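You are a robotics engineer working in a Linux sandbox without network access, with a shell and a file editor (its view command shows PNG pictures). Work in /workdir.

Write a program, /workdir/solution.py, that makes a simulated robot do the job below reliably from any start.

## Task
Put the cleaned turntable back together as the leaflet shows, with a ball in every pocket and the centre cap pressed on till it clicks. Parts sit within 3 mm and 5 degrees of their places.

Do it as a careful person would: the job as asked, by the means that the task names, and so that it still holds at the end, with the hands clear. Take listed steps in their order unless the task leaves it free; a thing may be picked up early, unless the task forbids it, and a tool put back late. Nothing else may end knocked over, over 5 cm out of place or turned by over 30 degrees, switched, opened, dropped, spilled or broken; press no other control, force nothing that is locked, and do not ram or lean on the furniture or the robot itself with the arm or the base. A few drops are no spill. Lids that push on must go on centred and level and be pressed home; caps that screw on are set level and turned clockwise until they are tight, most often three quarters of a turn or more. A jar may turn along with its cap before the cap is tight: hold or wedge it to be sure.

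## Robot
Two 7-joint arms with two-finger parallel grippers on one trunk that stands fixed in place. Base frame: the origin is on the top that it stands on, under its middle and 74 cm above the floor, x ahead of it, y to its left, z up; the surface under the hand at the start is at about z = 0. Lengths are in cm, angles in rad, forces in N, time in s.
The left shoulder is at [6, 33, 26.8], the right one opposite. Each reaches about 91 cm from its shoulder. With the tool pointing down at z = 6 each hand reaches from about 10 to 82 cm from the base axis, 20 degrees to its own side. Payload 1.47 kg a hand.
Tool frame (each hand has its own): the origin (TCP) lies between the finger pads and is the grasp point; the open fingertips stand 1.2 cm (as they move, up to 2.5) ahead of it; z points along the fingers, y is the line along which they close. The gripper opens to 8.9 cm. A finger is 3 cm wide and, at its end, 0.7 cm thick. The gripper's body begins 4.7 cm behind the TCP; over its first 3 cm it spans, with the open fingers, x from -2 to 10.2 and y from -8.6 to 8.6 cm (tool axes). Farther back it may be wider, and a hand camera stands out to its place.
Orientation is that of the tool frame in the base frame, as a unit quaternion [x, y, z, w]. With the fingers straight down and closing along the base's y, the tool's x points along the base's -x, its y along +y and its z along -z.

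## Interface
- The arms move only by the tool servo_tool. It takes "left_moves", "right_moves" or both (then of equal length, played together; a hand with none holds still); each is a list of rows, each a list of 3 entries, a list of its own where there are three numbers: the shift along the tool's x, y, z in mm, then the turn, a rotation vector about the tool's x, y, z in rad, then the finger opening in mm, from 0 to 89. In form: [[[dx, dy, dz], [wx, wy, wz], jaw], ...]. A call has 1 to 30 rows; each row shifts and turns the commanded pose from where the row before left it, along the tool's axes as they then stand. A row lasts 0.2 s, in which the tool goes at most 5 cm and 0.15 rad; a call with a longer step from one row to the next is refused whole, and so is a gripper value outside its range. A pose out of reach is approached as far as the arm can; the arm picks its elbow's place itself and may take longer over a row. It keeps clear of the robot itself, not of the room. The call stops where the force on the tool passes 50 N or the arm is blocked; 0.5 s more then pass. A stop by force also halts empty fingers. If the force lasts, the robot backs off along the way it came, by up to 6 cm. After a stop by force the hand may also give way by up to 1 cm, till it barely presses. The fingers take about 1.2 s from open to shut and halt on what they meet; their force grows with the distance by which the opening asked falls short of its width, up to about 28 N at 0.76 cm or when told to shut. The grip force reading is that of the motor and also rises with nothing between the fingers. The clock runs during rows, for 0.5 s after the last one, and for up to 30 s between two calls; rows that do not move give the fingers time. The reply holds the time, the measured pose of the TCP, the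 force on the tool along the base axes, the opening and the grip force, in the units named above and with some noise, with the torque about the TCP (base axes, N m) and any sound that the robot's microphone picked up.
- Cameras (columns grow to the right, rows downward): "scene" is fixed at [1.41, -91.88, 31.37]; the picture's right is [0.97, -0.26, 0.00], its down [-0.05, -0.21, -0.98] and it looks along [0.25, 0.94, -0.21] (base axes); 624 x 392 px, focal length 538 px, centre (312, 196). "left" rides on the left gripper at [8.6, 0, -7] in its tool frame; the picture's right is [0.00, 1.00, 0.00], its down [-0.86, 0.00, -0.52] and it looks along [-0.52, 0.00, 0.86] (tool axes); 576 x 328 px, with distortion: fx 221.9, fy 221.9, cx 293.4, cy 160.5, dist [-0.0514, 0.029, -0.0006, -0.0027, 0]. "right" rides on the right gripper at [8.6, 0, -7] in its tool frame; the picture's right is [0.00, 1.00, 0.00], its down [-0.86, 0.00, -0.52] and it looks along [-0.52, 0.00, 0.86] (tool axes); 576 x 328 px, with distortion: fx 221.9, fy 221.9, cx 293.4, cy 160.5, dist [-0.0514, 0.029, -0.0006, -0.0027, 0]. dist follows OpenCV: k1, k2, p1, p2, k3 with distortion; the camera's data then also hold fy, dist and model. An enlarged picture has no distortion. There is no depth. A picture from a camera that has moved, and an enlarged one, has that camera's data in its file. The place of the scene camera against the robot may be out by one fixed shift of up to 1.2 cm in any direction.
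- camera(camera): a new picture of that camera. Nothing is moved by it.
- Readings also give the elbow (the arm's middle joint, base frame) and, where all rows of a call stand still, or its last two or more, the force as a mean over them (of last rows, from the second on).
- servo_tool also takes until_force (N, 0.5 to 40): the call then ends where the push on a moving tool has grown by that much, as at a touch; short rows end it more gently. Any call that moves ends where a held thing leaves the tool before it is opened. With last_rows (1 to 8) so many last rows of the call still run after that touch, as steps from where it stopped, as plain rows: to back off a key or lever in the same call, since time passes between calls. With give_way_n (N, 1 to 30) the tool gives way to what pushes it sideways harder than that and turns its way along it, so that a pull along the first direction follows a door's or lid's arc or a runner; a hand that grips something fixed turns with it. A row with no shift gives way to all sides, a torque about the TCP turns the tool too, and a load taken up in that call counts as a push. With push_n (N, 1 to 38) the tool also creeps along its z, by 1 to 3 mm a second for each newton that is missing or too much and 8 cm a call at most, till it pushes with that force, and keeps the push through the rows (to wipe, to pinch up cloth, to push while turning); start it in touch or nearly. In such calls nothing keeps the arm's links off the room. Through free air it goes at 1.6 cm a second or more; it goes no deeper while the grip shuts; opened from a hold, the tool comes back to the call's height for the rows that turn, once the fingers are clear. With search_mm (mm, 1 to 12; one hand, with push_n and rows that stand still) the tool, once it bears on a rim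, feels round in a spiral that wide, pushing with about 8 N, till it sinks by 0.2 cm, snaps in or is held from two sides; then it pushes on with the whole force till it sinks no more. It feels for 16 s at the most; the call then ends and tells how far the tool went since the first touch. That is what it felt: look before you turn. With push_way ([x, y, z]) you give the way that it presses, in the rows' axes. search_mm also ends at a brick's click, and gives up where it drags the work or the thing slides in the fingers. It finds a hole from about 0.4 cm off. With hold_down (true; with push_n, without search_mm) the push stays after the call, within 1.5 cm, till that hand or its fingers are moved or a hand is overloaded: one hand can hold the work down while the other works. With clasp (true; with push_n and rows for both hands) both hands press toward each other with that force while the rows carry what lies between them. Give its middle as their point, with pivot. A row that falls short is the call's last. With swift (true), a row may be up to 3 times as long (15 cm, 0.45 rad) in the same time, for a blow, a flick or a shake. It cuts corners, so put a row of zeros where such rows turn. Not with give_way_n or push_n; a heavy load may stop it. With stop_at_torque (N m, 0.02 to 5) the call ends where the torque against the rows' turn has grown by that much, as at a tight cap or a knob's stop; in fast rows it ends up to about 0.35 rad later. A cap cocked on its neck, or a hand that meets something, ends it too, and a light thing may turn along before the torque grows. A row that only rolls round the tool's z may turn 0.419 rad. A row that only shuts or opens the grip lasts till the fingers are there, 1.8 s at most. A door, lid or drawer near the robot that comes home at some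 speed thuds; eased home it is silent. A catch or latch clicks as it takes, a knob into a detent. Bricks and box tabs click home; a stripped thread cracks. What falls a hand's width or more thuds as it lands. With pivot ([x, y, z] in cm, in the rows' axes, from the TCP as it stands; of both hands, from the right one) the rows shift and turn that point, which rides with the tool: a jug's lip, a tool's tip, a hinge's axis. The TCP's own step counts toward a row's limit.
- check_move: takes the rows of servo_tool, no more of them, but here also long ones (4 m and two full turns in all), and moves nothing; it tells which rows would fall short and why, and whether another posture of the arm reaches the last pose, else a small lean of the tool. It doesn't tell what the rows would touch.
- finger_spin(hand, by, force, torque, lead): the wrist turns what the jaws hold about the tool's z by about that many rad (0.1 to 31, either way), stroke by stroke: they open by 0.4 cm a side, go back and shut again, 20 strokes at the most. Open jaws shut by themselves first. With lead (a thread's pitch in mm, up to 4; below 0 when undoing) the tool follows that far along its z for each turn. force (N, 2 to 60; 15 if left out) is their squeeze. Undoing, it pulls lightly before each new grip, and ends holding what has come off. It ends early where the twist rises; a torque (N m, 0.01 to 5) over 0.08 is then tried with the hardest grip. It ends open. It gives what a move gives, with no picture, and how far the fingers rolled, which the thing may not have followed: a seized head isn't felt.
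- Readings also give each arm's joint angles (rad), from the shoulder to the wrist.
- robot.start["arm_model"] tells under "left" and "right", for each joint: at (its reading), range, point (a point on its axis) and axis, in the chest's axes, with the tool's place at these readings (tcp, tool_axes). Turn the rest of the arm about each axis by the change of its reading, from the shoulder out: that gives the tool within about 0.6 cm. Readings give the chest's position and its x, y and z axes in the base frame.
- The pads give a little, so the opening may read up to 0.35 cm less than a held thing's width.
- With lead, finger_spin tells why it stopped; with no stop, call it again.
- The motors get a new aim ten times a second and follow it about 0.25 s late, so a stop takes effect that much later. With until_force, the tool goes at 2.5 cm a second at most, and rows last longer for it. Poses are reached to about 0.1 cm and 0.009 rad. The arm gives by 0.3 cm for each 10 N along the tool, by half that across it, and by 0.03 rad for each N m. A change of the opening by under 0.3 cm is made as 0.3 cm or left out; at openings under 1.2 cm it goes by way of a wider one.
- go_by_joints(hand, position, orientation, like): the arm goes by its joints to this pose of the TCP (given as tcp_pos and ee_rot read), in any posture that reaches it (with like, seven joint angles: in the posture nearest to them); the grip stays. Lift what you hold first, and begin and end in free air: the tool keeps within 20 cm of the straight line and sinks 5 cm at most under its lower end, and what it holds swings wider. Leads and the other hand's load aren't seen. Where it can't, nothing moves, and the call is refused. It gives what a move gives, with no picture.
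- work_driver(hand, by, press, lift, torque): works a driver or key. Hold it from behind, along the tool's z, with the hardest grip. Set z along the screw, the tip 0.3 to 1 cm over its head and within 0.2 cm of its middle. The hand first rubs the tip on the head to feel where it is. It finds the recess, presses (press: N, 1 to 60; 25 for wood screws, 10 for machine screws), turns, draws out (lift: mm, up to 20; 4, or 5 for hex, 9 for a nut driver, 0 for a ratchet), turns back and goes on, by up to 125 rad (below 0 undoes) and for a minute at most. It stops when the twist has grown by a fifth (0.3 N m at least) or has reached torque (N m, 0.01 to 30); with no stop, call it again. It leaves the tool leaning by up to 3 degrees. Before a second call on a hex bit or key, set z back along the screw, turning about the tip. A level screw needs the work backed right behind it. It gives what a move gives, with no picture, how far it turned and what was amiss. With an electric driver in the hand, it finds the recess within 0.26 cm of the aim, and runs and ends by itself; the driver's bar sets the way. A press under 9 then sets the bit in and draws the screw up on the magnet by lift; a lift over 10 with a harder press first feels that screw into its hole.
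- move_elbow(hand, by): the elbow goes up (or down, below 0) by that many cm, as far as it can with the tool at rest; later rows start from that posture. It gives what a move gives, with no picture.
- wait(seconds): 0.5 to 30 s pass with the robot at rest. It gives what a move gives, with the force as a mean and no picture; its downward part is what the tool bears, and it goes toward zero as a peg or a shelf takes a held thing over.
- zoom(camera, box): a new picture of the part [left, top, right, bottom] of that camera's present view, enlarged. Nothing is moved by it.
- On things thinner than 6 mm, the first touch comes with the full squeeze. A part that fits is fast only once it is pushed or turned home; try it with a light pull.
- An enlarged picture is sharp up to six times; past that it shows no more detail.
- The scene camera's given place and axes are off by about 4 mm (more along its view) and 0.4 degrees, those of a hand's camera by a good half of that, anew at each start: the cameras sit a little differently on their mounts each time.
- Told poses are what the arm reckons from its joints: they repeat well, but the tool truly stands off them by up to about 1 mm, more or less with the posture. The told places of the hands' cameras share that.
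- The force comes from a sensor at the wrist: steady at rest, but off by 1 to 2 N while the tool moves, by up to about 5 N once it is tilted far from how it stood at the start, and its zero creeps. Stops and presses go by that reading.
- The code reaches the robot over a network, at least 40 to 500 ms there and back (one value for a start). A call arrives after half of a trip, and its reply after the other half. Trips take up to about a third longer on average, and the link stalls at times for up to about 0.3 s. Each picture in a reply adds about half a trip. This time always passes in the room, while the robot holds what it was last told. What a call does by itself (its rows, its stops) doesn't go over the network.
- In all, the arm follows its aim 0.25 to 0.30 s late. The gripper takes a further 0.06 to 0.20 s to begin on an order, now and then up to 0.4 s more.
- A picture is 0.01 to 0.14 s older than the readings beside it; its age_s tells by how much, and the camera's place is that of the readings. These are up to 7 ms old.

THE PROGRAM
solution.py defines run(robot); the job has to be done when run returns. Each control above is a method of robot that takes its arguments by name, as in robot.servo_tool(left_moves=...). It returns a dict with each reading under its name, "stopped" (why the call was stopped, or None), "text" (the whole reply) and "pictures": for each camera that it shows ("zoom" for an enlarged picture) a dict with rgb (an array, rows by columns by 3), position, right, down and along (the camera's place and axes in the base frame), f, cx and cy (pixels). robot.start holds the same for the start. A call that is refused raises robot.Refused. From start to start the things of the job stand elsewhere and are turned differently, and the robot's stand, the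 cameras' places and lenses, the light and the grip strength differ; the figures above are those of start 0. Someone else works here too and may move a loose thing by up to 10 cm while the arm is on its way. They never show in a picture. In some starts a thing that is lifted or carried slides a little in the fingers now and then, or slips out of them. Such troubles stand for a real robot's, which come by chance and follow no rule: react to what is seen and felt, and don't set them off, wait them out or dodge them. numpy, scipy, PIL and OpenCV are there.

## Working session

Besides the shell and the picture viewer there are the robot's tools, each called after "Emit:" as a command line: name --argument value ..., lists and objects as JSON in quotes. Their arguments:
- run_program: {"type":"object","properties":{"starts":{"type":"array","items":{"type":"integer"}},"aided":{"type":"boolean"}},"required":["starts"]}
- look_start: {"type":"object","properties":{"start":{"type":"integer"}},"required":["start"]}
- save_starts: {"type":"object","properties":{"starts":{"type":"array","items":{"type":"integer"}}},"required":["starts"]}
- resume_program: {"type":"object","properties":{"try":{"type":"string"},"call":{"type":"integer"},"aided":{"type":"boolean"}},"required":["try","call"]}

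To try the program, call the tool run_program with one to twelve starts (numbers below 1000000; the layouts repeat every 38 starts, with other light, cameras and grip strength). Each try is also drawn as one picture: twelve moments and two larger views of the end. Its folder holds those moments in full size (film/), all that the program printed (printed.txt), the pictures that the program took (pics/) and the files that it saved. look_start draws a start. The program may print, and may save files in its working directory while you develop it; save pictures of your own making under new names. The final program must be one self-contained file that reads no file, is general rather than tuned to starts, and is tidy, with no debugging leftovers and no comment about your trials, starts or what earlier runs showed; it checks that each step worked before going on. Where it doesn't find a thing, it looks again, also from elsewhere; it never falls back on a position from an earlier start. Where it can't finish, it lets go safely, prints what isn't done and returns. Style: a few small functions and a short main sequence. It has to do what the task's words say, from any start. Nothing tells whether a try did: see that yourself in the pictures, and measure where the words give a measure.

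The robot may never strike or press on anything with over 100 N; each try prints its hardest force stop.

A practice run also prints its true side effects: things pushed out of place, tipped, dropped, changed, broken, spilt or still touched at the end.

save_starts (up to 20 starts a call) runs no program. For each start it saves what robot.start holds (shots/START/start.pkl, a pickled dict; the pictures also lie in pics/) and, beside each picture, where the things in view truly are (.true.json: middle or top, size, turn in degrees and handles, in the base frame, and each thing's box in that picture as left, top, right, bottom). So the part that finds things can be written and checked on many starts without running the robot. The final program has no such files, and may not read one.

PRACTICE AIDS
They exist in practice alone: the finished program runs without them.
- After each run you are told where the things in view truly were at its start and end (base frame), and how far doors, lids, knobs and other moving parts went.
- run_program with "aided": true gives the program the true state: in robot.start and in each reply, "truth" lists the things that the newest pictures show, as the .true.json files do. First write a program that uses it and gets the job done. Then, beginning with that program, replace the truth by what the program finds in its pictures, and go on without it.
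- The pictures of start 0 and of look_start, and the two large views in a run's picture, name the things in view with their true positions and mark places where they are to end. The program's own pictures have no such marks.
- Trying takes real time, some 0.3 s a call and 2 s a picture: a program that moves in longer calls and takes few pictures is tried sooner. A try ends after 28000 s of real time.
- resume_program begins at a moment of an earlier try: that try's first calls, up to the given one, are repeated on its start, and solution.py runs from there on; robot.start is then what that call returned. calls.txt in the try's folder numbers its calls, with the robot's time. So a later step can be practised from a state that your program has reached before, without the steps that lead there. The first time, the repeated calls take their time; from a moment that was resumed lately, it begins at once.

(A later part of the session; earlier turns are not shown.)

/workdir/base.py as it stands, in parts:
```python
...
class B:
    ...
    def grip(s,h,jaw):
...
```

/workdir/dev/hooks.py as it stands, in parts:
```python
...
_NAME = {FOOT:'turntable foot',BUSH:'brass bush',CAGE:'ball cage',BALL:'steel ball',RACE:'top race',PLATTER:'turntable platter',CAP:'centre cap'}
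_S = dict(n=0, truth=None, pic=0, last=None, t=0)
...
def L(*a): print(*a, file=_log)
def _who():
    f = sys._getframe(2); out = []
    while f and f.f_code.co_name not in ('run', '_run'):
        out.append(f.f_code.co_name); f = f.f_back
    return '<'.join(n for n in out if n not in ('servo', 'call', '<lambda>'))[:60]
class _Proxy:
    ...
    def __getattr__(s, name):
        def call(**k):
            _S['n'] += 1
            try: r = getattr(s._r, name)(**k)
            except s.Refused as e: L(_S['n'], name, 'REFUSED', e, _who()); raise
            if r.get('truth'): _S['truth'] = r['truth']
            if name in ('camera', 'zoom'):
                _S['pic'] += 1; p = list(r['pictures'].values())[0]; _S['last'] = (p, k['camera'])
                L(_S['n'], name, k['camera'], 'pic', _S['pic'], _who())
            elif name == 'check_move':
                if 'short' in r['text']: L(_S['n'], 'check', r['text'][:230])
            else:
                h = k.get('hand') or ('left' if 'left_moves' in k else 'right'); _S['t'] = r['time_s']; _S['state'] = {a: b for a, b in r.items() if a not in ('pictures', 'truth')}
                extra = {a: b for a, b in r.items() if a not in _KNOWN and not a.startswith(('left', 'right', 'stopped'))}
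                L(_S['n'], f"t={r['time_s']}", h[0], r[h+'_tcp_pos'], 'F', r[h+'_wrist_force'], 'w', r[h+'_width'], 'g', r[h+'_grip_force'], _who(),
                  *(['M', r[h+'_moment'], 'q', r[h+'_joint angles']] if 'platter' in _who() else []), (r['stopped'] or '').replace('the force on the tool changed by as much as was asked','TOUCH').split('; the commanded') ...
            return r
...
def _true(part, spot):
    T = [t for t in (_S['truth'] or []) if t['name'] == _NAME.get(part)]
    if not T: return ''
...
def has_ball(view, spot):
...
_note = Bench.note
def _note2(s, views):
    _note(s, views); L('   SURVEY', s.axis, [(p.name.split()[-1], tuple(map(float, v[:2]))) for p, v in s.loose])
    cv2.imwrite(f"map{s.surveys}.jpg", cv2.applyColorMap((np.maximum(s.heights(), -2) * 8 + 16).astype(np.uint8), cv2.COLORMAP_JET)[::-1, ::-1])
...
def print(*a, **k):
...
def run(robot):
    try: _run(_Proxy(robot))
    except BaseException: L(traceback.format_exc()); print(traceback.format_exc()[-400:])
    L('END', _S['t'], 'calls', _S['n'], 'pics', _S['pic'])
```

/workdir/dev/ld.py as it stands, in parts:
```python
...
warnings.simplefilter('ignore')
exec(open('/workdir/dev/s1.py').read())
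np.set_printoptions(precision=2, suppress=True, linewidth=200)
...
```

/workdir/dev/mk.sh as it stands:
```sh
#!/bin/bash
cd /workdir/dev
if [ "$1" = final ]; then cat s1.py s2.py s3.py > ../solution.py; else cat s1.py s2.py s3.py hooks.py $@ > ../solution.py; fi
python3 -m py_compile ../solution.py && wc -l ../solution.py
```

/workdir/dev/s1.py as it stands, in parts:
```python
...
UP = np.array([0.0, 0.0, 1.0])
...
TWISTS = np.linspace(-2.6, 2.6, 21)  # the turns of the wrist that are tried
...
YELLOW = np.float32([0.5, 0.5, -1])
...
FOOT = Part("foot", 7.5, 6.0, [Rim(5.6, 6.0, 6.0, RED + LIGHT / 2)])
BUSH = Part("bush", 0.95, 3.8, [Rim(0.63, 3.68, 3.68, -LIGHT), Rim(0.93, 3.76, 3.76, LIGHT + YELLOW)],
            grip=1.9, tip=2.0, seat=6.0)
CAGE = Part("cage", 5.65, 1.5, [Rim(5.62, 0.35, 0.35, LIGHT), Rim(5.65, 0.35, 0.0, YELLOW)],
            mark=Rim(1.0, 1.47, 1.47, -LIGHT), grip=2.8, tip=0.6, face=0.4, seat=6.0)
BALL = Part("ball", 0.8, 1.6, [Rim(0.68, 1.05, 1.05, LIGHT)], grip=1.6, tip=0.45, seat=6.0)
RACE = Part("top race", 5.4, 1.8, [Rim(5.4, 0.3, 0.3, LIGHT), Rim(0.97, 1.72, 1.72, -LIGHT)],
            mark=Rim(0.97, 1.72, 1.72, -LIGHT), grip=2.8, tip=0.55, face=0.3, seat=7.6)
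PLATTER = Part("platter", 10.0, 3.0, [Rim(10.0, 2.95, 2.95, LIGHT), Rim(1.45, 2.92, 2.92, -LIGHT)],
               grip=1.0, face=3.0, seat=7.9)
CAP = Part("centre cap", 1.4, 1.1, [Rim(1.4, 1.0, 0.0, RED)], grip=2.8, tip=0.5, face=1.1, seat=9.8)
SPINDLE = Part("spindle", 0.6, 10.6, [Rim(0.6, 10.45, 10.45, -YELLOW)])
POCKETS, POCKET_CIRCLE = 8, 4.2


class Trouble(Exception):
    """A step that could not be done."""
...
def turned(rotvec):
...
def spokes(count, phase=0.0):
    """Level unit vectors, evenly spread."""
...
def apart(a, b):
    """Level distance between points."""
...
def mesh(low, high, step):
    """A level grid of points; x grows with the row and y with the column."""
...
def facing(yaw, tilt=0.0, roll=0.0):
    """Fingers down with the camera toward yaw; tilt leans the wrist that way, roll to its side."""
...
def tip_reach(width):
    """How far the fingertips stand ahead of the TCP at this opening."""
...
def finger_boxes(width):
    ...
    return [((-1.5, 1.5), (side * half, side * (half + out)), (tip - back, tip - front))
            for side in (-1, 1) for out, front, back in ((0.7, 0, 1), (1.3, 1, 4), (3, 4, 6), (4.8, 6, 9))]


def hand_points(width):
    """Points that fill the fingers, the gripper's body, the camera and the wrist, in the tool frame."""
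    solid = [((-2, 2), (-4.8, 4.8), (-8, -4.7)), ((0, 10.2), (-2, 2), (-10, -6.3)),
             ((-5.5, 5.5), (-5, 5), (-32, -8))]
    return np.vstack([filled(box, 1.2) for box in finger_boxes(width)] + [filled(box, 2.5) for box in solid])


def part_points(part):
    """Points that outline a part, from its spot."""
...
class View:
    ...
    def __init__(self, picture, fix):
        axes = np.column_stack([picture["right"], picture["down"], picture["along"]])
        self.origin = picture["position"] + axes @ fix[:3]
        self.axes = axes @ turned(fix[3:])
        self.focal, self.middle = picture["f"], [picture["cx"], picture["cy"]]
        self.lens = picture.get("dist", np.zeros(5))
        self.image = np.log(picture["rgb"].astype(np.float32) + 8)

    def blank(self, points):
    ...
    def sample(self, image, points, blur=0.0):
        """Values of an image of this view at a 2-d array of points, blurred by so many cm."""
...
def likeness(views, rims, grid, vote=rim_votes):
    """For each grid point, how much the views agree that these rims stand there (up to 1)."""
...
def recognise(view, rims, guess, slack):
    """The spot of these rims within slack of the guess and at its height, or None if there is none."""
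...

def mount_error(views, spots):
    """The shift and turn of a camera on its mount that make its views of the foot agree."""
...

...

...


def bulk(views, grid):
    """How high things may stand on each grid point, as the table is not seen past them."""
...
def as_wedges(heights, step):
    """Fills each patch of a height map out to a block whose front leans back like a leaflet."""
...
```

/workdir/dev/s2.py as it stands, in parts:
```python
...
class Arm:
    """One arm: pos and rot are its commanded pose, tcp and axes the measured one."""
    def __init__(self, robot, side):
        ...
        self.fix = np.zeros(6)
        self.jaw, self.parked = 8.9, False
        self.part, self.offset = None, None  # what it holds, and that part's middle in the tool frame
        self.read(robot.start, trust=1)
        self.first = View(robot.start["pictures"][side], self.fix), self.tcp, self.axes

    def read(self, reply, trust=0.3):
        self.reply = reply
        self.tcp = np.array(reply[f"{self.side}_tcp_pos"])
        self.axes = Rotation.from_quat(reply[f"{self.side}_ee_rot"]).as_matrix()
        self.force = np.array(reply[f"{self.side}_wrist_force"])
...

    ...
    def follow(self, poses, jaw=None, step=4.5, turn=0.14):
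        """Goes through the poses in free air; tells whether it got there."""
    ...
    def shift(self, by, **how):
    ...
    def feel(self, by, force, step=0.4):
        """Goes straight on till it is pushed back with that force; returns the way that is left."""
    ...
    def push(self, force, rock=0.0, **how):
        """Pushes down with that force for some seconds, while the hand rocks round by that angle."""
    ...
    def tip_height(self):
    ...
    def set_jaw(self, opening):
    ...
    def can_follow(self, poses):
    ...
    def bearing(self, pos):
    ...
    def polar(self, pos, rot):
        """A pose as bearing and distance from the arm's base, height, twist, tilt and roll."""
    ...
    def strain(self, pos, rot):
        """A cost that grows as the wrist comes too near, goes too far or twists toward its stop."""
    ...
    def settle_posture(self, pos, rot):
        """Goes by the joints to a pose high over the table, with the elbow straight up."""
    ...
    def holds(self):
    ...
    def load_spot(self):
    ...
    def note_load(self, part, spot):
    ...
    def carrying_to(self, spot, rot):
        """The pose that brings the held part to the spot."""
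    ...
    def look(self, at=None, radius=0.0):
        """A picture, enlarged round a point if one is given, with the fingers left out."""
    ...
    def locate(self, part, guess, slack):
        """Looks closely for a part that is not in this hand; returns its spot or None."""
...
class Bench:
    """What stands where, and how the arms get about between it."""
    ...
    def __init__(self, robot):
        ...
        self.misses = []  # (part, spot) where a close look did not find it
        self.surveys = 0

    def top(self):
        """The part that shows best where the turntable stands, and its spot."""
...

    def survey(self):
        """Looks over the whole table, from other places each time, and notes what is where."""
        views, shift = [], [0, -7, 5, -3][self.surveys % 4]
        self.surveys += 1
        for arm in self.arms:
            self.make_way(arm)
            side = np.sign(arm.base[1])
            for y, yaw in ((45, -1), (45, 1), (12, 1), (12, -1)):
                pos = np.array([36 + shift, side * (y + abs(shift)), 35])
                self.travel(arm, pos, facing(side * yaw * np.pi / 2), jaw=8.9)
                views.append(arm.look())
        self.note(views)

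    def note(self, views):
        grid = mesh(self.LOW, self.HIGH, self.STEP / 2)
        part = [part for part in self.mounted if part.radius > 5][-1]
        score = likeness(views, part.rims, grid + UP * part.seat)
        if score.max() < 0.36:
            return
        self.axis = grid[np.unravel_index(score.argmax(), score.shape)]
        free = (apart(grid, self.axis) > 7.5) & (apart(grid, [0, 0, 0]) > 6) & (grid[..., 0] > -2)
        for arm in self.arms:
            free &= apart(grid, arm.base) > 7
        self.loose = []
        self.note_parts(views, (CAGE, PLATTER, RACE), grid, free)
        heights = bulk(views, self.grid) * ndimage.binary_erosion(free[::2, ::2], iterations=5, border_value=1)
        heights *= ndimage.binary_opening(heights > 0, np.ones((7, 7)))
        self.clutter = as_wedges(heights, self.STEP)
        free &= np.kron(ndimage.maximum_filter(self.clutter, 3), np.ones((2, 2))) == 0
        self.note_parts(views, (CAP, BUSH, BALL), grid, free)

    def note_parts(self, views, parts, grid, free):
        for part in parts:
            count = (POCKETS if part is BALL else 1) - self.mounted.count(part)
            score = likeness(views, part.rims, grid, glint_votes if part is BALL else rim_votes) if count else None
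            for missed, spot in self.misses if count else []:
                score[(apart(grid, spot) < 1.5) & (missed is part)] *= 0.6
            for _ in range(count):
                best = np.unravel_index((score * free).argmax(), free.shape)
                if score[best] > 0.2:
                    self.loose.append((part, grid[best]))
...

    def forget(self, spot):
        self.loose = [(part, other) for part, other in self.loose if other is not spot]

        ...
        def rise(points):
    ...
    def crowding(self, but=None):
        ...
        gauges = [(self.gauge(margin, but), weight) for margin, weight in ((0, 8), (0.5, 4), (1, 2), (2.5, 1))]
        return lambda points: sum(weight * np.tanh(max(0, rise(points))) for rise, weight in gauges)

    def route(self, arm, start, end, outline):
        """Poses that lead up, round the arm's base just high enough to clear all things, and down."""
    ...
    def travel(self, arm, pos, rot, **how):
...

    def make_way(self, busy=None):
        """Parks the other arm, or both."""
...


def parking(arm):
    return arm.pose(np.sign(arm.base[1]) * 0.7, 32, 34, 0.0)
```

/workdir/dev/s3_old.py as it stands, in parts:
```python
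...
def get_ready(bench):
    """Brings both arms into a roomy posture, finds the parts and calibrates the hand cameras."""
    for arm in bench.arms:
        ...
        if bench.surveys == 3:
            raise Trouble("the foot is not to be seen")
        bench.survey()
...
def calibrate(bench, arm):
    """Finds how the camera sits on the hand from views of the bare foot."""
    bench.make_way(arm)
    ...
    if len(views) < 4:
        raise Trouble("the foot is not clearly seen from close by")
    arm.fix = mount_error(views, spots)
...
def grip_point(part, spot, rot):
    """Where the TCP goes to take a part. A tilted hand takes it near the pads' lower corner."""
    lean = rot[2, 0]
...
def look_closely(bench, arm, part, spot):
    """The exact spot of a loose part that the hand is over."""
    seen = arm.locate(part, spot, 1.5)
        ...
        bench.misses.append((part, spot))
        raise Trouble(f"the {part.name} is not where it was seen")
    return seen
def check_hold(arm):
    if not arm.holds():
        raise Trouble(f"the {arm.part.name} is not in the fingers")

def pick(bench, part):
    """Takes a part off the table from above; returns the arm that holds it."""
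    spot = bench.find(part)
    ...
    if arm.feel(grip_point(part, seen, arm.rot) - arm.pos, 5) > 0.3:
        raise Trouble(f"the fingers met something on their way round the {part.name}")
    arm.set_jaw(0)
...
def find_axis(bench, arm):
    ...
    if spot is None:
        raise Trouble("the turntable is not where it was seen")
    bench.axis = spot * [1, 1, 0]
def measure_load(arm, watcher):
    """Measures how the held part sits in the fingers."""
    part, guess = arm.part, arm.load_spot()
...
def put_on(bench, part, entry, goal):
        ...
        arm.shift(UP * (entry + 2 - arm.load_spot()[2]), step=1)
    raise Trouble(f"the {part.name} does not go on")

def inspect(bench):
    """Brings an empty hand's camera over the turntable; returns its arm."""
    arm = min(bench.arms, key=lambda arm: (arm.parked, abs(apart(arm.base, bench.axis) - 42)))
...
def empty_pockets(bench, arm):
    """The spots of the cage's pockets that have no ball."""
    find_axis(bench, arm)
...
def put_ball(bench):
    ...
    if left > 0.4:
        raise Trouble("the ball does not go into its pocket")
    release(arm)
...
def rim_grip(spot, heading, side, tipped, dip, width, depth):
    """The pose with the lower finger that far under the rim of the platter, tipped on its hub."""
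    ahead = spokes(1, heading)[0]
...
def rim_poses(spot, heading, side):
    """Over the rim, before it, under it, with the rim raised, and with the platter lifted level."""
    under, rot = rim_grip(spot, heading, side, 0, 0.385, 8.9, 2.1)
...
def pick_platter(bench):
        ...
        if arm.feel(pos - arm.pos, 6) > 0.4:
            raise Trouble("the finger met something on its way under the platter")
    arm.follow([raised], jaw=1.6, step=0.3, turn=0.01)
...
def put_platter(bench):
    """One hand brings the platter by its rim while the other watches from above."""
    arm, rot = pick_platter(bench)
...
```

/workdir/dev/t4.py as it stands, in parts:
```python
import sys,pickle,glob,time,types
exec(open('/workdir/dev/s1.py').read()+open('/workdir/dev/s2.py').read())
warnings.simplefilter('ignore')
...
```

View /workdir/a.png

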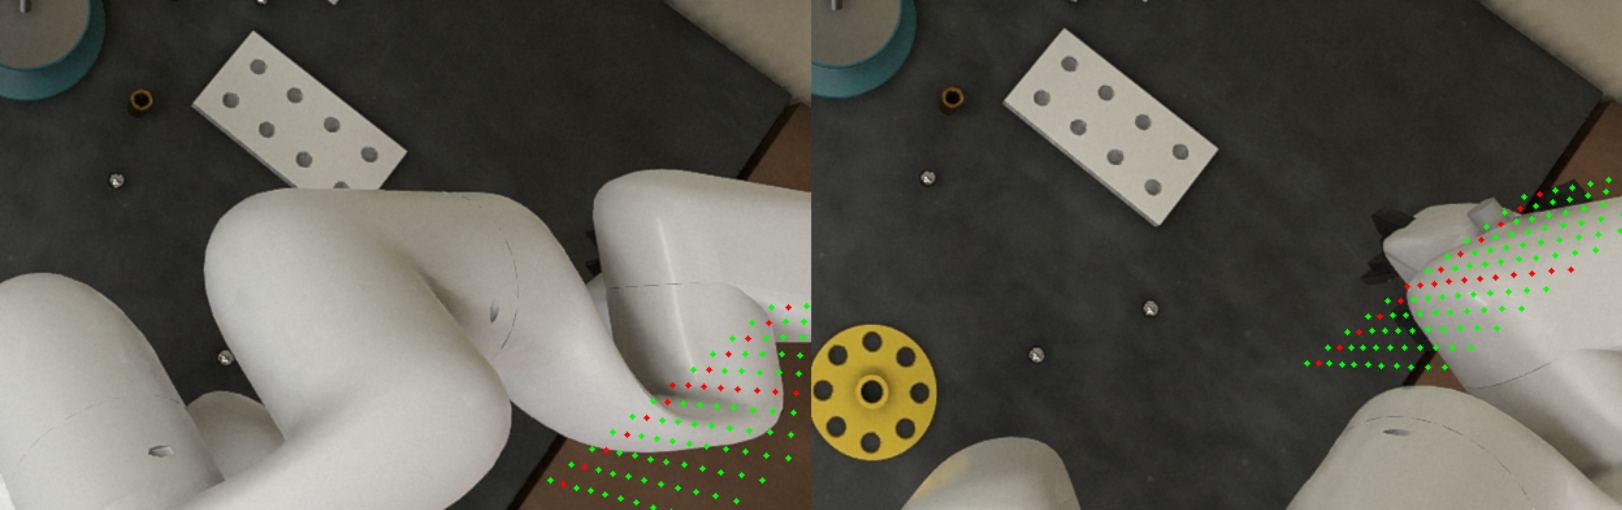

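```bash
cd /workdir && ls runs/019_start0/film; python3 -c "
import cv2, numpy as np, glob
fs=sorted(glob.glob('runs/019_start0/film/*.png'))
ims=[cv2.imread(f) for f in fs]; print(ims[0].shape)
ims=[cv2.resize(i[0:310,250:560],None,fx=1.3,fy=1.3) for i in ims[3:11]]
cv2.imwrite('a.png',np.vstack([np.hstack(ims[:4]),np.hstack(ims[4:])]))"
```

```text
00_0s.png
01_33s.png
02_61s.png
03_89s.png
04_118s.png
05_151s.png
06_191s.png
07_238s.png
08_295s.png
09_348s.png
10_434s.png
11_523s.png
(400, 640, 3)
```

View /workdir/a.png

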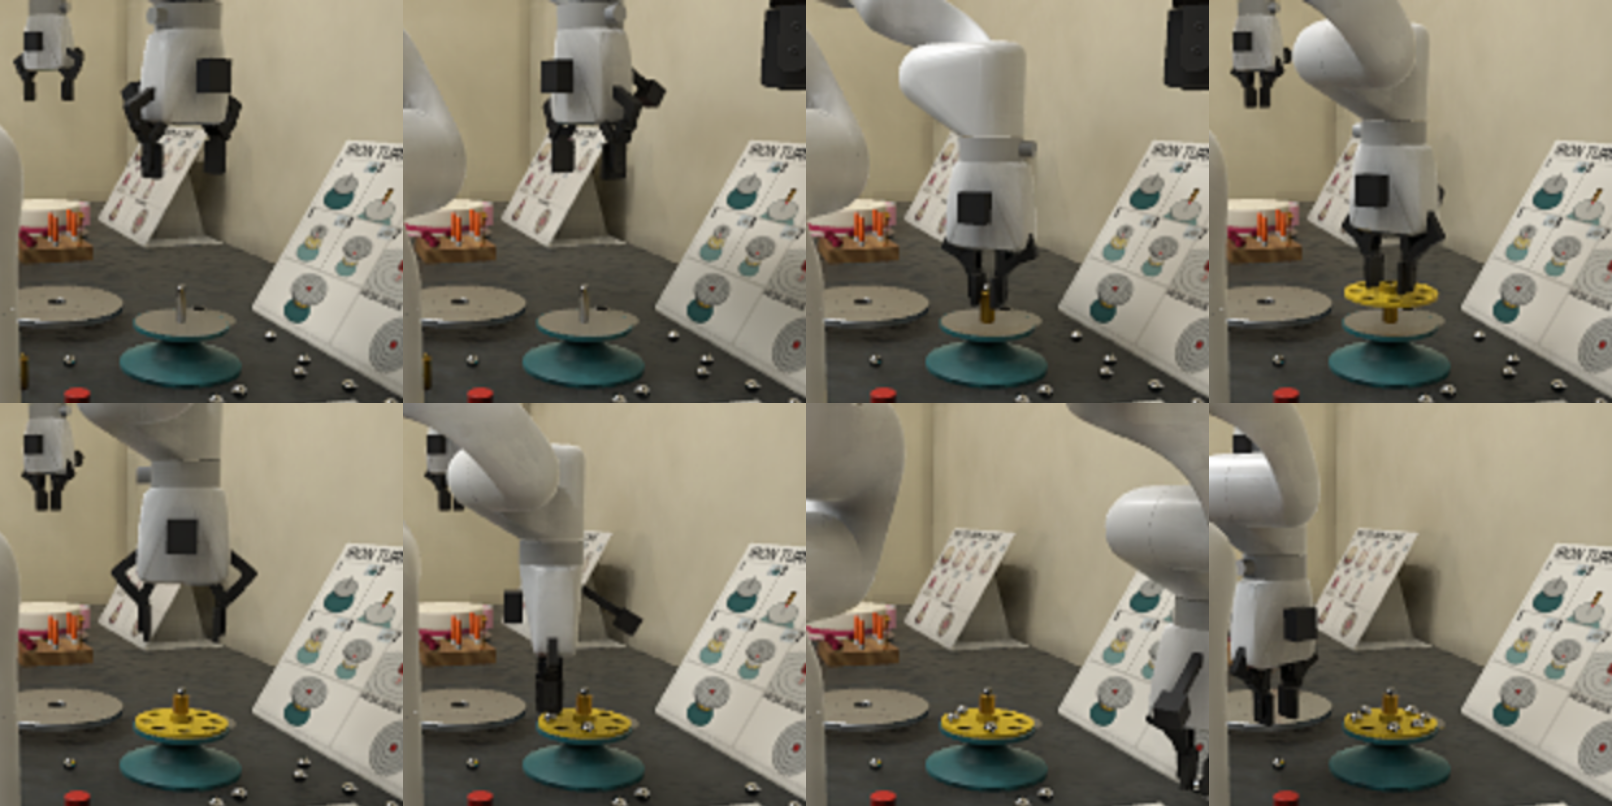

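```bash
cd /workdir/dev && python3 - <<'EOF'
s = open('s1.py').read()
s = s.replace("((0.7, 0, 1), (1.3, 1, 4), (3, 4, 6), (4.8, 6, 9))", "((0.7, 0, 1), (1.3, 1, 4), (3, 4, 6), (5.4, 6, 9))")
s = s.replace('''    solid = [((-2, 2), (-4.8, 4.8), (-8, -4.7)), ((0, 10.2), (-2, 2), (-10, -6.3)),
             ((-5.5, 5.5), (-5, 5), (-32, -8))]''', '''    solid = [((-2.5, 2.5), (-5.5, 5.5), (-8, -4.7)), ((0, 10.2), (-2, 2), (-10, -6.3)),
             ((-5.5, 5.5), (-5.5, 5.5), (-32, -8))]''')
s = s.replace('''        axes = np.column_stack([picture["right"], picture["down"], picture["along"]])
        self.origin = picture["position"] + axes @ fix[:3]
        self.axes = axes @ turned(fix[3:])
        self.focal, self.middle = picture["f"], [picture["cx"], picture["cy"]]
        self.lens = picture.get("dist", np.zeros(5))
        self.image = np.log(picture["rgb"].astype(np.float32) + 8)
''', '''        self.told = picture["position"], np.column_stack([picture["right"], picture["down"], picture["along"]])
        self.focal, self.middle = picture["f"], [picture["cx"], picture["cy"]]
        self.lens = picture.get("dist", np.zeros(5))
        self.image = np.log(picture["rgb"].astype(np.float32) + 8)
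        self.correct(fix)

    def correct(self, fix):
        origin, axes = self.told
        self.origin, self.axes = origin + axes @ fix[:3], axes @ turned(fix[3:])
''')
s = s.replace('''def mount_error(''', '''def has_ball(view, pocket):
    """A ball mirrors the room, while the floor of an empty pocket is plain."""
    points = pocket + UP * 0.2 + spokes(40) * np.linspace(0.1, 0.5, 6)[:, None, None]
    return np.std(view.sample(view.image, points, 0.03) - view.sample(view.image, points, 0.06)) > 0.0225


def mount_error(''')
open('s1.py', 'w').write(s)

s = open('s2.py').read()
s = s.replace('''        self.jaw, self.parked = 8.9, False
''', '''        self.jaw, self.parked, self.heard = 8.9, False, ""
''')
s = s.replace('''        self.reply = reply
''', '''        self.reply = reply
        self.heard += reply.get("heard") or ""
''')
s = s.replace("        self.surveys = 0\n", "        self.views = []  # (arm, view) of the last survey\n        self.surveys = 0\n")
a = s.index("    def top(self)"); b = s.index("    def forget(self")
s = s[:a] + '''    def survey(self):
        """Looks over the whole table, from other places each time, and notes what is where."""
        self.views, shift = [], [0, -7, 5, -3][self.surveys % 4]
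        self.surveys += 1
        for arm in self.arms:
            self.make_way(arm)
            side = np.sign(arm.base[1])
            for y, yaw in ((45, -1), (45, 1), (12, 1), (12, -1)):
                pos = np.array([36 + shift, side * (y + abs(shift)), 35])
                self.travel(arm, pos, facing(side * yaw * np.pi / 2), jaw=8.9)
                self.views.append((arm, arm.look()))
        self.note()

    def note(self):
        for arm, view in self.views:
            view.correct(arm.fix)
        views = [view for _, view in self.views]
        grid = mesh(self.LOW, self.HIGH, self.STEP / 2)
        score = likeness(views, FOOT.rims, grid)
        if score.max() > 0.36 and PLATTER not in self.mounted:
            self.axis = grid[np.unravel_index(score.argmax(), score.shape)]
        if self.axis is None:
            return
        free = (apart(grid, self.axis) > 7.5) & (apart(grid, [0, 0, 0]) > 6) & (grid[..., 0] > -2)
        for arm in self.arms:
            free &= apart(grid, arm.base) > 7
        self.loose = []
        self.note_parts(views, (CAGE, PLATTER, RACE), grid, free)
        open_table = free & (apart(grid, self.axis) > max(part.radius for part in self.mounted))
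        heights = bulk(views, self.grid) * ndimage.binary_erosion(open_table[::2, ::2], iterations=5, border_value=1)
        heights *= ndimage.binary_opening(heights > 0, np.ones((7, 7)))
        self.clutter = as_wedges(heights, self.STEP)
        free &= np.kron(ndimage.maximum_filter(self.clutter, 3), np.ones((2, 2))) == 0
        self.note_parts(views, (CAP, BUSH, BALL), grid, free)

    def note_parts(self, views, parts, grid, free):
        for part in filter(self.lacks, parts):
            score = likeness(views, part.rims, grid, glint_votes if part is BALL else rim_votes)
            for missed, spot in self.misses:
                score[(apart(grid, spot) < 1.5) & (missed is part)] *= 0.6
            for _ in range(self.lacks(part)):
                best = np.unravel_index((score * free).argmax(), free.shape)
                if score[best] > 0.2:
                    self.loose.append((part, grid[best]))
                    free &= apart(grid, grid[best]) > max(part.radius + 0.7, 2.4)

    def lacks(self, part):
        """How many such parts are still to be mounted."""
        return (POCKETS if part is BALL else 1) - self.mounted.count(part)

    def find(self, part):
        """Where such a part was seen on the table, or None."""
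        return next((spot for kind, spot in self.loose if kind is part), None)

''' + s[b:]
s = s.replace("weight * np.tanh(max(0, rise(points)))", "weight * np.log1p(max(0, rise(points)))")
open('s2.py', 'w').write(s)

s = open('hooks.py').read()
s = s.replace("def _note2(s, views):\n    _note(s, views);", "def _note2(s):\n    _note(s); pickle.dump([dict(told=v.told, origin=v.origin, axes=v.axes, focal=v.focal, middle=v.middle, lens=v.lens, png=cv2.imencode('.png', np.nan_to_num(np.exp(v.image) - 7.5).astype(np.uint8))[1], blank=np.packbits(np.isnan(v.image[..., 0]))) for _, v in s.views], open(f'survey{s.surveys}.pkl', 'wb'));")
s = s.replace("if n not in ('servo', 'call', '<lambda>'))[:60]", "if n not in ('servo', 'call', '<lambda>', 'persist', 'locate', 'look', 'follow'))[:60]")
s = s.replace("if a not in _KNOWN and not a.startswith(('left', 'right', 'stopped'))}", "if a not in _KNOWN and not a.startswith(('left', 'right', 'stop'))}")
s = s.replace("if 'platter' in _who() else []", "if '_platter' in _who() else []")
s = s.replace("L(_S['n'], 'check', r['text'][:230])", "L(_S['n'], 'check', r['text'][:150])")
s = s.replace("print(traceback.format_exc()[-400:])", "print(traceback.format_exc()[-200:])")
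s = s.replace("T = [t for t in (_S['truth'] or []) if t['name'] == _NAME.get(part)]", "T = [t for t in (_S['truth'] or []) if t['name'] == _NAME.get(part, 'turntable foot')]")
open('hooks.py', 'w').write(s)
EOF
cat > s3.py <<'EOF'


# ---------------------------------------------------------------------------------- getting ready

def get_ready(bench):
    """Brings both arms into a roomy posture, finds the parts and calibrates the hand cameras."""
    for arm in bench.arms:
        arm.shift(UP * (36 - arm.pos[2]))
    for arm in sorted(bench.arms, key=lambda arm: -arm.pos[1] * np.sign(arm.base[1])):
        arm.settle_posture(*parking(arm))
        arm.parked = True
    while bench.axis is None:
        if bench.surveys == 3:
            raise Trouble("the foot is not to be seen")
        bench.survey()
    for arm in bench.arms[::-1]:
        calibrate(bench, arm)
    bench.note()


def calibrate(bench, arm):
    """Finds how the camera sits on the hand from views of the bare foot."""
    bench.make_way(arm)
    views, spots = [], []
    for height, twist, aside in ((25, -1.3, 0), (16, -1.3, 4), (16, 0, 0), (16, 1.3, -4), (25, 1.3, 0)):
        rot = facing(arm.bearing(bench.axis) + twist)
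        bench.travel(arm, bench.axis + UP * height + rot[:, 1] * aside, rot)
        view = arm.look(bench.axis + UP * FOOT.height, 7.5)
        spot = recognise(view, FOOT.rims, bench.axis, 1.5)
        if spot is not None:
            views.append(view)
            spots.append(spot)
    if len(views) < 4:
        raise Trouble("the foot is not clearly seen from close by")
    arm.fix = mount_error(views, spots)


# ---------------------------------------------------------------------------------- taking and leaving

def check_hold(arm):
    if arm.part and not arm.holds():
        raise Trouble(f"the {arm.part.name} is not in the fingers")


def approach(bench, ways, **how):
    """Of the ways (cost, arm, poses), starts the cheapest that is in reach; returns its arm and poses."""
    for _, arm, poses in sorted(ways, key=lambda way: way[0])[:90]:
        if arm.part is None:
            bench.make_way(arm)
        path = bench.route(arm, (arm.pos, arm.rot), poses[0], arm.outline())
        if arm.can_follow(path + poses[1:]):
            there = arm.follow(path, **how)
            check_hold(arm)
            if not there:
                raise Trouble(f"the {arm.side} arm was stopped on its way")
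            return arm, poses
    raise Trouble("there is no way for a hand to get where it is needed")


def effort(arm, pos, rot):
    """A cost for going to a pose: strain there, twist on the way, and a change of arms."""
    twist = arm.polar(pos, rot)[3] - arm.polar(arm.pos, arm.rot)[3]
    return arm.strain(pos, rot) + abs(twist) / 4 + arm.parked


def grip_point(part, spot, rot):
    """Where the TCP goes to take a part. A tilted hand takes it near the pads' lower corner."""
    lean = rot[2, 0]
    tip = spot + UP * (part.tip + abs(lean) / 4) + rot[:, 0] * np.clip(lean * 4.5, -0.9, 0.9)
    return tip - rot[:, 2] * tip_reach(part.grip)


def hover_over(bench, part, spot):
    """Brings the best placed hand over a loose part, turned to keep clear of all else."""
    crowding, hand = bench.crowding(but=spot), hand_points(part.grip + 1.4)
    ways = []
    for arm, twist, tilt in itertools.product(bench.arms, TWISTS, (0, 0.2, -0.2, 0.4, -0.4)):
        rot = facing(arm.bearing(spot) + twist, tilt)
        pos = grip_point(part, spot, rot)
        cost = crowding(pos + hand @ rot.T) + arm.strain(pos, rot) + 6 * abs(tilt) + 0.3 * arm.parked
        ways.append((cost, arm, [(pos + UP * 6, rot), (pos, rot)]))
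    return approach(bench, ways, jaw=part.grip + 1.4)[0]


def look_closely(bench, arm, part, spot):
    """The exact spot of a loose part that the hand is over."""
    seen = arm.locate(part, spot, 1.5)
    if seen is None:
        bench.misses.append((part, spot))
        raise Trouble(f"the {part.name} is not where it was seen")
    return seen


def pick(bench, part, spot):
    """Takes a part off the table from above; returns the arm that holds it."""
    arm = hover_over(bench, part, spot)
    seen = look_closely(bench, arm, part, spot)
    goal = grip_point(part, seen, arm.rot)
    arm.follow([(goal + UP * 5, arm.rot)])
    if arm.feel(goal - arm.pos, 5) > 0.3:
        raise Trouble(f"the fingers met something on their way round the {part.name}")
    arm.set_jaw(0)
    arm.note_load(part, seen)
    arm.offset[1] = 0
    check_hold(arm)
    bench.forget(spot)
    arm.shift(UP * 2.5, step=1)
    check_hold(arm)
    return arm


def spun(arm, spot):
    """The orientations at a spot that differ from the present one only by a turn about the upright."""
    yaw = arm.bearing(arm.pos) + arm.polar(arm.pos, arm.rot)[3]
    return [turned(UP * (arm.bearing(spot) + twist - yaw)) @ arm.rot for twist in TWISTS]


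def release(arm):
    arm.set_jaw(arm.part.grip + 0.8)
    arm.part = None
    arm.shift(UP * 1.5, step=0.8)


def set_down(bench, arm):
    """Stands the held part on a free patch of table, well away from the turntable."""
    part, grid = arm.part, bench.grid[::8, ::8]
    room = ndimage.distance_transform_edt(bench.heights() < 0)[::8, ::8] * bench.STEP - part.radius
    handy = (room > 3) & (apart(grid, bench.axis) > 20) & (abs(grid[..., 0] - 33) < 16) & (abs(grid[..., 1]) < 50)
    crowding, outline, ways = bench.crowding(), arm.outline(), []
    for spot in grid[handy]:
        for rot in spun(arm, spot)[::5]:
            pos, _ = arm.carrying_to(spot, rot)
            cost = crowding(pos + outline @ rot.T) + effort(arm, pos, rot) + apart(pos, arm.pos) / 20
            ways.append((cost, arm, [(pos + UP * 2, rot), (pos, rot)]))
    approach(bench, ways, step=3)
    arm.feel(-UP * 2, 4)
    bench.loose.insert(0, (part, arm.load_spot() * [1, 1, 0]))
    release(arm)


# ---------------------------------------------------------------------------------- on the foot

def viewpoint(bench, rot, height):
    """The pose from which the camera looks down on the turntable."""
    return bench.axis + UP * height - rot[:, 0] * [4, 4, 0], rot


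def level_ways(bench, arms, poses_for):
    """Ways for a level hand over the turntable; poses_for gives their poses from the orientation."""
    ways = []
    for arm, twist in itertools.product(arms, TWISTS):
        poses = poses_for(facing(arm.bearing(bench.axis) + twist))
        ways.append((effort(arm, *poses[-1]), arm, poses))
    return ways


def inspect(bench):
    """Brings an empty hand's camera over the turntable; returns its arm."""
    return approach(bench, level_ways(bench, bench.arms, lambda rot: [viewpoint(bench, rot, 18)]), jaw=7)[0]


def find_axis(bench, arm):
    """Measures anew where the turntable stands, by the part of it that shows best."""
    part = {BUSH: FOOT, BALL: CAGE, RACE: SPINDLE}.get(bench.mounted[-1], bench.mounted[-1])
    spot = arm.locate(part, bench.axis + UP * part.seat, 1.2)
    if spot is None:
        raise Trouble("the turntable is not where it was seen")
    bench.axis = spot * [1, 1, 0]


def measure_load(arm, watcher):
    """Measures how the held part sits in the fingers."""
    part, guess = arm.part, arm.load_spot()
    view = watcher.look(guess + UP * part.mark.far, part.mark.radius + 1.5)
    seen = recognise(view, [part.mark], guess, 0.9)
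    if seen is not None:
        arm.note_load(part, seen)


def slide_on(bench, arm):
    """Lets the held part down the axis, feeling round for the way in if it is stopped too soon."""
    part = arm.part
    entry, enough, goal = WAY_DOWN[part]
    arm.follow([arm.carrying_to(bench.axis + UP * height, arm.rot) for height in (arm.load_spot()[2], entry + 0.4)],
               step=1)
    arm.feel(UP * (goal - 0.1 - arm.load_spot()[2]), 5, step=0.15)
    if arm.holds() and arm.load_spot()[2] > enough:
        arm.push(9, search_mm=5)
    check_hold(arm)
    if arm.load_spot()[2] > enough:
        raise Trouble(f"the {part.name} does not go on")


def put_on(bench, part, spot):
    """Fetches a part and slides it onto the spindle."""
    arm = pick(bench, part, spot)
    ways = []
    for rot in spun(arm, bench.axis):
        poses = [arm.carrying_to(place, rot) for place in (viewpoint(bench, rot, 12.8)[0], bench.axis + UP * part.seat)]
        ways.append((effort(arm, *poses[-1]), arm, poses))
    approach(bench, ways, step=3)
    find_axis(bench, arm)
    measure_load(arm, arm)
    slide_on(bench, arm)
    release(arm)


def press_home(bench, part):
    """Presses on a part with the fingertips, as hard as is needed, till it is felt to be home."""
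    home, jaw = part.seat + part.face, 0 if part is CAP else 3.9

    def poses_for(rot):
        return [(bench.axis + UP * (height + tip_reach(jaw)), rot) for height in (13, home)]

    arm, _ = approach(bench, level_ways(bench, bench.arms, poses_for), jaw=jaw)
    arm.set_jaw(jaw)
    arm.feel(UP * (home - 0.1 - arm.tip_height()), 4, step=0.3)
    force, rock = 8, 0.0
    for _ in range(14):
        before = arm.tip_height()
        arm.push(force, rock, **({"pivot": [0, 0, 2.4]} if rock else {"give_way_n": 2}))
        error = arm.tip_height() - home
        if error < -0.25 or error < 0.18 and (part is not CAP or bench.heard("snap")):
            break
        if before - arm.tip_height() < 0.3:
            force, rock = min(38, force + 6), 0.05 * (force == 38 and not rock)
    arm.shift(UP * 2, step=1)
    if abs(error) > 0.25:
        raise Trouble(f"the {part.name} is not felt at its seat")


def empty_pockets(bench, arm):
    """The spots of the cage's pockets that have no ball."""
    find_axis(bench, arm)
    middle = bench.axis + UP * CAGE.seat
    view = arm.look(middle, 6)
    way = spokes(160)
    yellow = view.sample(view.image @ YELLOW, (middle + way * POCKET_CIRCLE + UP * 0.3)[None])[0]
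    wave = (way[:, 0] + 1j * way[:, 1]) ** POCKETS
    phase = np.angle(np.nansum((np.nanmean(yellow) - yellow) * wave)) / POCKETS
    return [spot for spot in middle + spokes(POCKETS, phase) * POCKET_CIRCLE if not has_ball(view, spot)]


def put_ball(bench, _, spot):
    """Fetches a ball and lets it down into an empty pocket, with the fingers clear of its neighbours."""
    arm = pick(bench, BALL, spot)
    approach(bench, level_ways(bench, [arm], lambda rot: [viewpoint(bench, rot, 17)]), step=3)
    ways = []
    for pocket, flip, tilt in itertools.product(empty_pockets(bench, arm), (0, np.pi), (0, 0.2, -0.2)):
        rot = facing(np.arctan2(*(pocket - bench.axis)[1::-1]) + flip, tilt)
        poses = [arm.carrying_to(pocket + UP * height, rot) for height in (2.5, 0.15 + abs(tilt))]
        ways.append((effort(arm, *poses[1]) + 8 * abs(tilt), arm, poses))
    _, (_, (pos, _)) = approach(bench, ways, step=3)
    left = arm.feel(pos - arm.pos, 4, step=0.2)
    check_hold(arm)
    if left > 0.4:
        raise Trouble("the ball does not go into its pocket")
    release(arm)


# ---------------------------------------------------------------------------------- the platter

def rim_grip(spot, heading, side, tipped, dip, width, depth):
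    """The pose with the lower finger that far under the rim of the platter, tipped on its hub."""
    ahead = spokes(1, heading)[0]
    rot = facing(heading - side * np.pi / 2, 0, side * (np.pi / 2 - dip))
    rim = spot + ahead * (3.5 - 13.5 * np.cos(tipped) + 2 * np.sin(tipped))
    rim = rim + UP * (13.5 * np.sin(tipped) + 2 * np.cos(tipped) - 0.1)
    normal = ahead * np.sin(dip) + UP * np.cos(dip)
    return rim + rot[:, 2] * (depth - tip_reach(width)) + normal * width / 2, rot


def rim_poses(spot, heading, side):
    """Over the rim, before it, under it, with the rim raised, and with the platter lifted level."""
    under, rot = rim_grip(spot, heading, side, 0, 0.385, 8.9, 2.1)
    before = under - spokes(1, heading)[0] * 3
    raised = rim_grip(spot, heading, side, 0.26, 0.26, 1.6, 3.5)
    level = rim_grip(spot + UP * 6.5, heading, side, 0, 0, 1.0, 3.5)
    return [(before + UP * 5, rot), (before, rot), (under, rot), raised, level]


def rim_ways(bench, spot, seen):
    """Ways to come at the platter's rim, each with the route on from there to its seat."""
    crowding, hand = bench.crowding(but=spot), hand_points(8.9)
    grips = []
    for arm, side, heading in itertools.product(bench.arms, (1, -1), np.arange(24) * np.pi / 12):
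        poses = rim_poses(seen, heading, side)
        cost = sum(crowding(pos + hand @ rot.T) for pos, rot in poses[1:3]) + arm.strain(*poses[2])
        for last in np.arange(12) * np.pi / 6:
            end = rim_grip(bench.axis + UP * 12.5, last, side, 0, 0, 1.0, 3.5)
            turn = abs(arm.polar(*end)[3] - arm.polar(*poses[2])[3])
            grips.append((cost + arm.strain(*end) + turn / 3, arm, poses, end))
    for cost, arm, poses, end in sorted(grips, key=lambda grip: grip[0])[:90]:
        pos, rot = poses[-1]
        outline = np.vstack([hand_points(1.0), (seen + UP * 6.5 + part_points(PLATTER) - pos) @ rot])
        yield cost, arm, poses + bench.route(arm, poses[-1], end, outline) + [(end[0] - UP * 4.6, end[1])]


def pick_platter(bench, spot):
    """Slides a finger under the platter's rim and pinches it; returns the arm."""
    ways = []
    for arm, twist in itertools.product(bench.arms, TWISTS):
        rot = facing(arm.bearing(spot) + twist)
        pose = spot + UP * 22 + rot[:, 0] * 2, rot
        ways.append((effort(arm, *pose), arm, [pose]))
    seen = look_closely(bench, approach(bench, ways, jaw=8.9)[0], PLATTER, spot)
    arm, poses = approach(bench, rim_ways(bench, spot, seen), jaw=8.9)
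    _, before, under, raised, level = arm.way_back = poses[:5]
    for pos, _ in (before, under):
        if arm.feel(pos - arm.pos, 6) > 0.4:
            raise Trouble("the finger met something on its way under the platter")
    arm.follow([raised], jaw=1.6, step=0.3, turn=0.01)
    arm.set_jaw(0)
    arm.part, arm.offset = PLATTER, (seen + UP * 8 - level[0]) @ level[1]
    check_hold(arm)
    bench.forget(spot)
    arm.follow([level], step=0.6, turn=0.04)
    check_hold(arm)
    return arm


def put_back_platter(bench, arm):
    over, before, under, raised, level = arm.way_back
    approach(bench, [(0, arm, [level])], step=3, turn=0.08)
    arm.follow([raised], step=0.4, turn=0.03)
    arm.part = None
    arm.set_jaw(1.6)
    arm.follow([under], jaw=8.9, step=0.3, turn=0.01)
    arm.follow([before, over], step=1)


def put_platter(bench, _, spot):
    """One hand brings the platter by its rim while the other watches from above."""
    arm = pick_platter(bench, spot)
    watcher = next(other for other in bench.arms if other is not arm)
    rot = facing(watcher.bearing(bench.axis) + np.copysign(2.3, -watcher.base[1]))
    if not bench.travel(watcher, bench.axis + UP * 29 - rot[:, 0], rot, jaw=8.9):
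        raise Trouble("the other hand does not get over the turntable")
    find_axis(bench, watcher)
    ways = []
    for rot in spun(arm, bench.axis):
        poses = [arm.carrying_to(bench.axis + UP * height, rot) for height in (12.5, PLATTER.seat)]
        ways.append((effort(arm, *poses[-1]), arm, poses))
    approach(bench, ways, step=3, turn=0.08)
    measure_load(arm, watcher)
    slide_on(bench, arm)
    arm.set_jaw(3)
    arm.part = None
    arm.shift(-arm.rot[:, 2] * 6, step=1.5)


# ---------------------------------------------------------------------------------- the job

def check_seat(bench, part):
    """Makes sure that the part is home, and notes it as mounted."""
    if part is BALL:
        count = POCKETS - len(empty_pockets(bench, inspect(bench)))
        before, bench.mounted = bench.mounted.count(BALL), [FOOT, BUSH, CAGE] + [BALL] * count
        if count <= before:
            raise Trouble("no more pockets are filled than before")
        return
    if part in (BUSH, CAP):
        mark = SPINDLE if part is BUSH else CAP
        if inspect(bench).locate(mark, bench.axis + UP * mark.seat, 0.8) is None:
            raise Trouble(f"the {part.name} is not seen on the spindle")
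    if part is not BUSH:
        press_home(bench, part)
    if part is CAP and not bench.heard("snap"):
        raise Trouble("the cap did not click")
    bench.mounted.append(part)


def mount(bench, part):
    """Mounts one such part. One that is not on the table may have got onto the turntable already."""
    cap = bench.find(CAP)
    if part is PLATTER and cap is not None and apart(cap, bench.axis) < PLATTER.radius + 5:
        set_down(bench, pick(bench, CAP, cap))
    spot = bench.find(part)
    if spot is not None:
        {BALL: put_ball, PLATTER: put_platter}.get(part, put_on)(bench, part, spot)
    check_seat(bench, part)


def let_go(bench):
    """Puts down what the hands hold and parks them."""
    for arm in sorted(bench.arms, key=Arm.holds):
        if arm.holds():
            (put_back_platter if arm.part is PLATTER else set_down)(bench, arm)
        elif arm.part:
            arm.part = None
            arm.set_jaw(min(8.9, arm.width + 1))
        bench.park(arm)


def persist(bench, step, *args):
    """Tries a step till it works; after a trouble it frees the hands and looks over the table anew."""
    for tries_left in range(5, -1, -1):
        try:
            return step(bench, *args)
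        except Trouble as trouble:
            if not tries_left:
                raise
            print(f"Once more, as {trouble}.")
        let_go(bench)
        bench.survey()


def run(robot):
    warnings.simplefilter("ignore", RuntimeWarning)
    bench = Bench(robot)
    try:
        get_ready(bench)
        for part in ORDER:
            while bench.lacks(part):
                persist(bench, mount, part)
        print("The turntable is together, and its cap has clicked.")
    except (Trouble, robot.Refused) as trouble:
        print(f"Stopped, as {trouble}. Not mounted:", ", ".join(part.name for part in ORDER if bench.lacks(part)))
    let_go(bench)
EOF
python3 - <<'EOF'
s = open('/workdir/dev/s1.py').read()
s = s.replace("POCKETS, POCKET_CIRCLE = 8, 4.2\n", '''ORDER = BUSH, CAGE, BALL, RACE, PLATTER, CAP
POCKETS, POCKET_CIRCLE = 8, 4.2
# Heights of a part's underside: where it meets its guide, where it may be let go, and how far it is led.
WAY_DOWN = {BUSH: (10.6, 6.3, 6.0), CAGE: (9.8, 9.68, 6.0), RACE: (9.8, 9.68, 7.6),
            PLATTER: (9.4, 9.1, 7.9), CAP: (10.9, 10.7, 10.55)}
''')
open('/workdir/dev/s1.py', 'w').write(s)
s = open('/workdir/dev/s2.py').read()
a = s.index("    def make_way(self")
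b = s.index("def parking")
s = s[:a] + '''    def park(self, arm):
        if not arm.parked:
            arm.parked = self.travel(arm, *parking(arm))

    def make_way(self, busy):
        """Parks the other arm."""
        self.park(next(arm for arm in self.arms if arm is not busy))

    def heard(self, sound):
        return any(sound in arm.heard for arm in self.arms)


''' + s[b:]
s = s.replace("        self.read(robot.start, trust=1)\n", "        self.way_back = None  # the poses by which it took the platter\n        self.read(robot.start, trust=1)\n")
open('/workdir/dev/s2.py', 'w').write(s)
EOF
./mk.sh; grep -n "make_way()" s*.py quick.py | grep -v _old
```

```text
1078 ../solution.py
```

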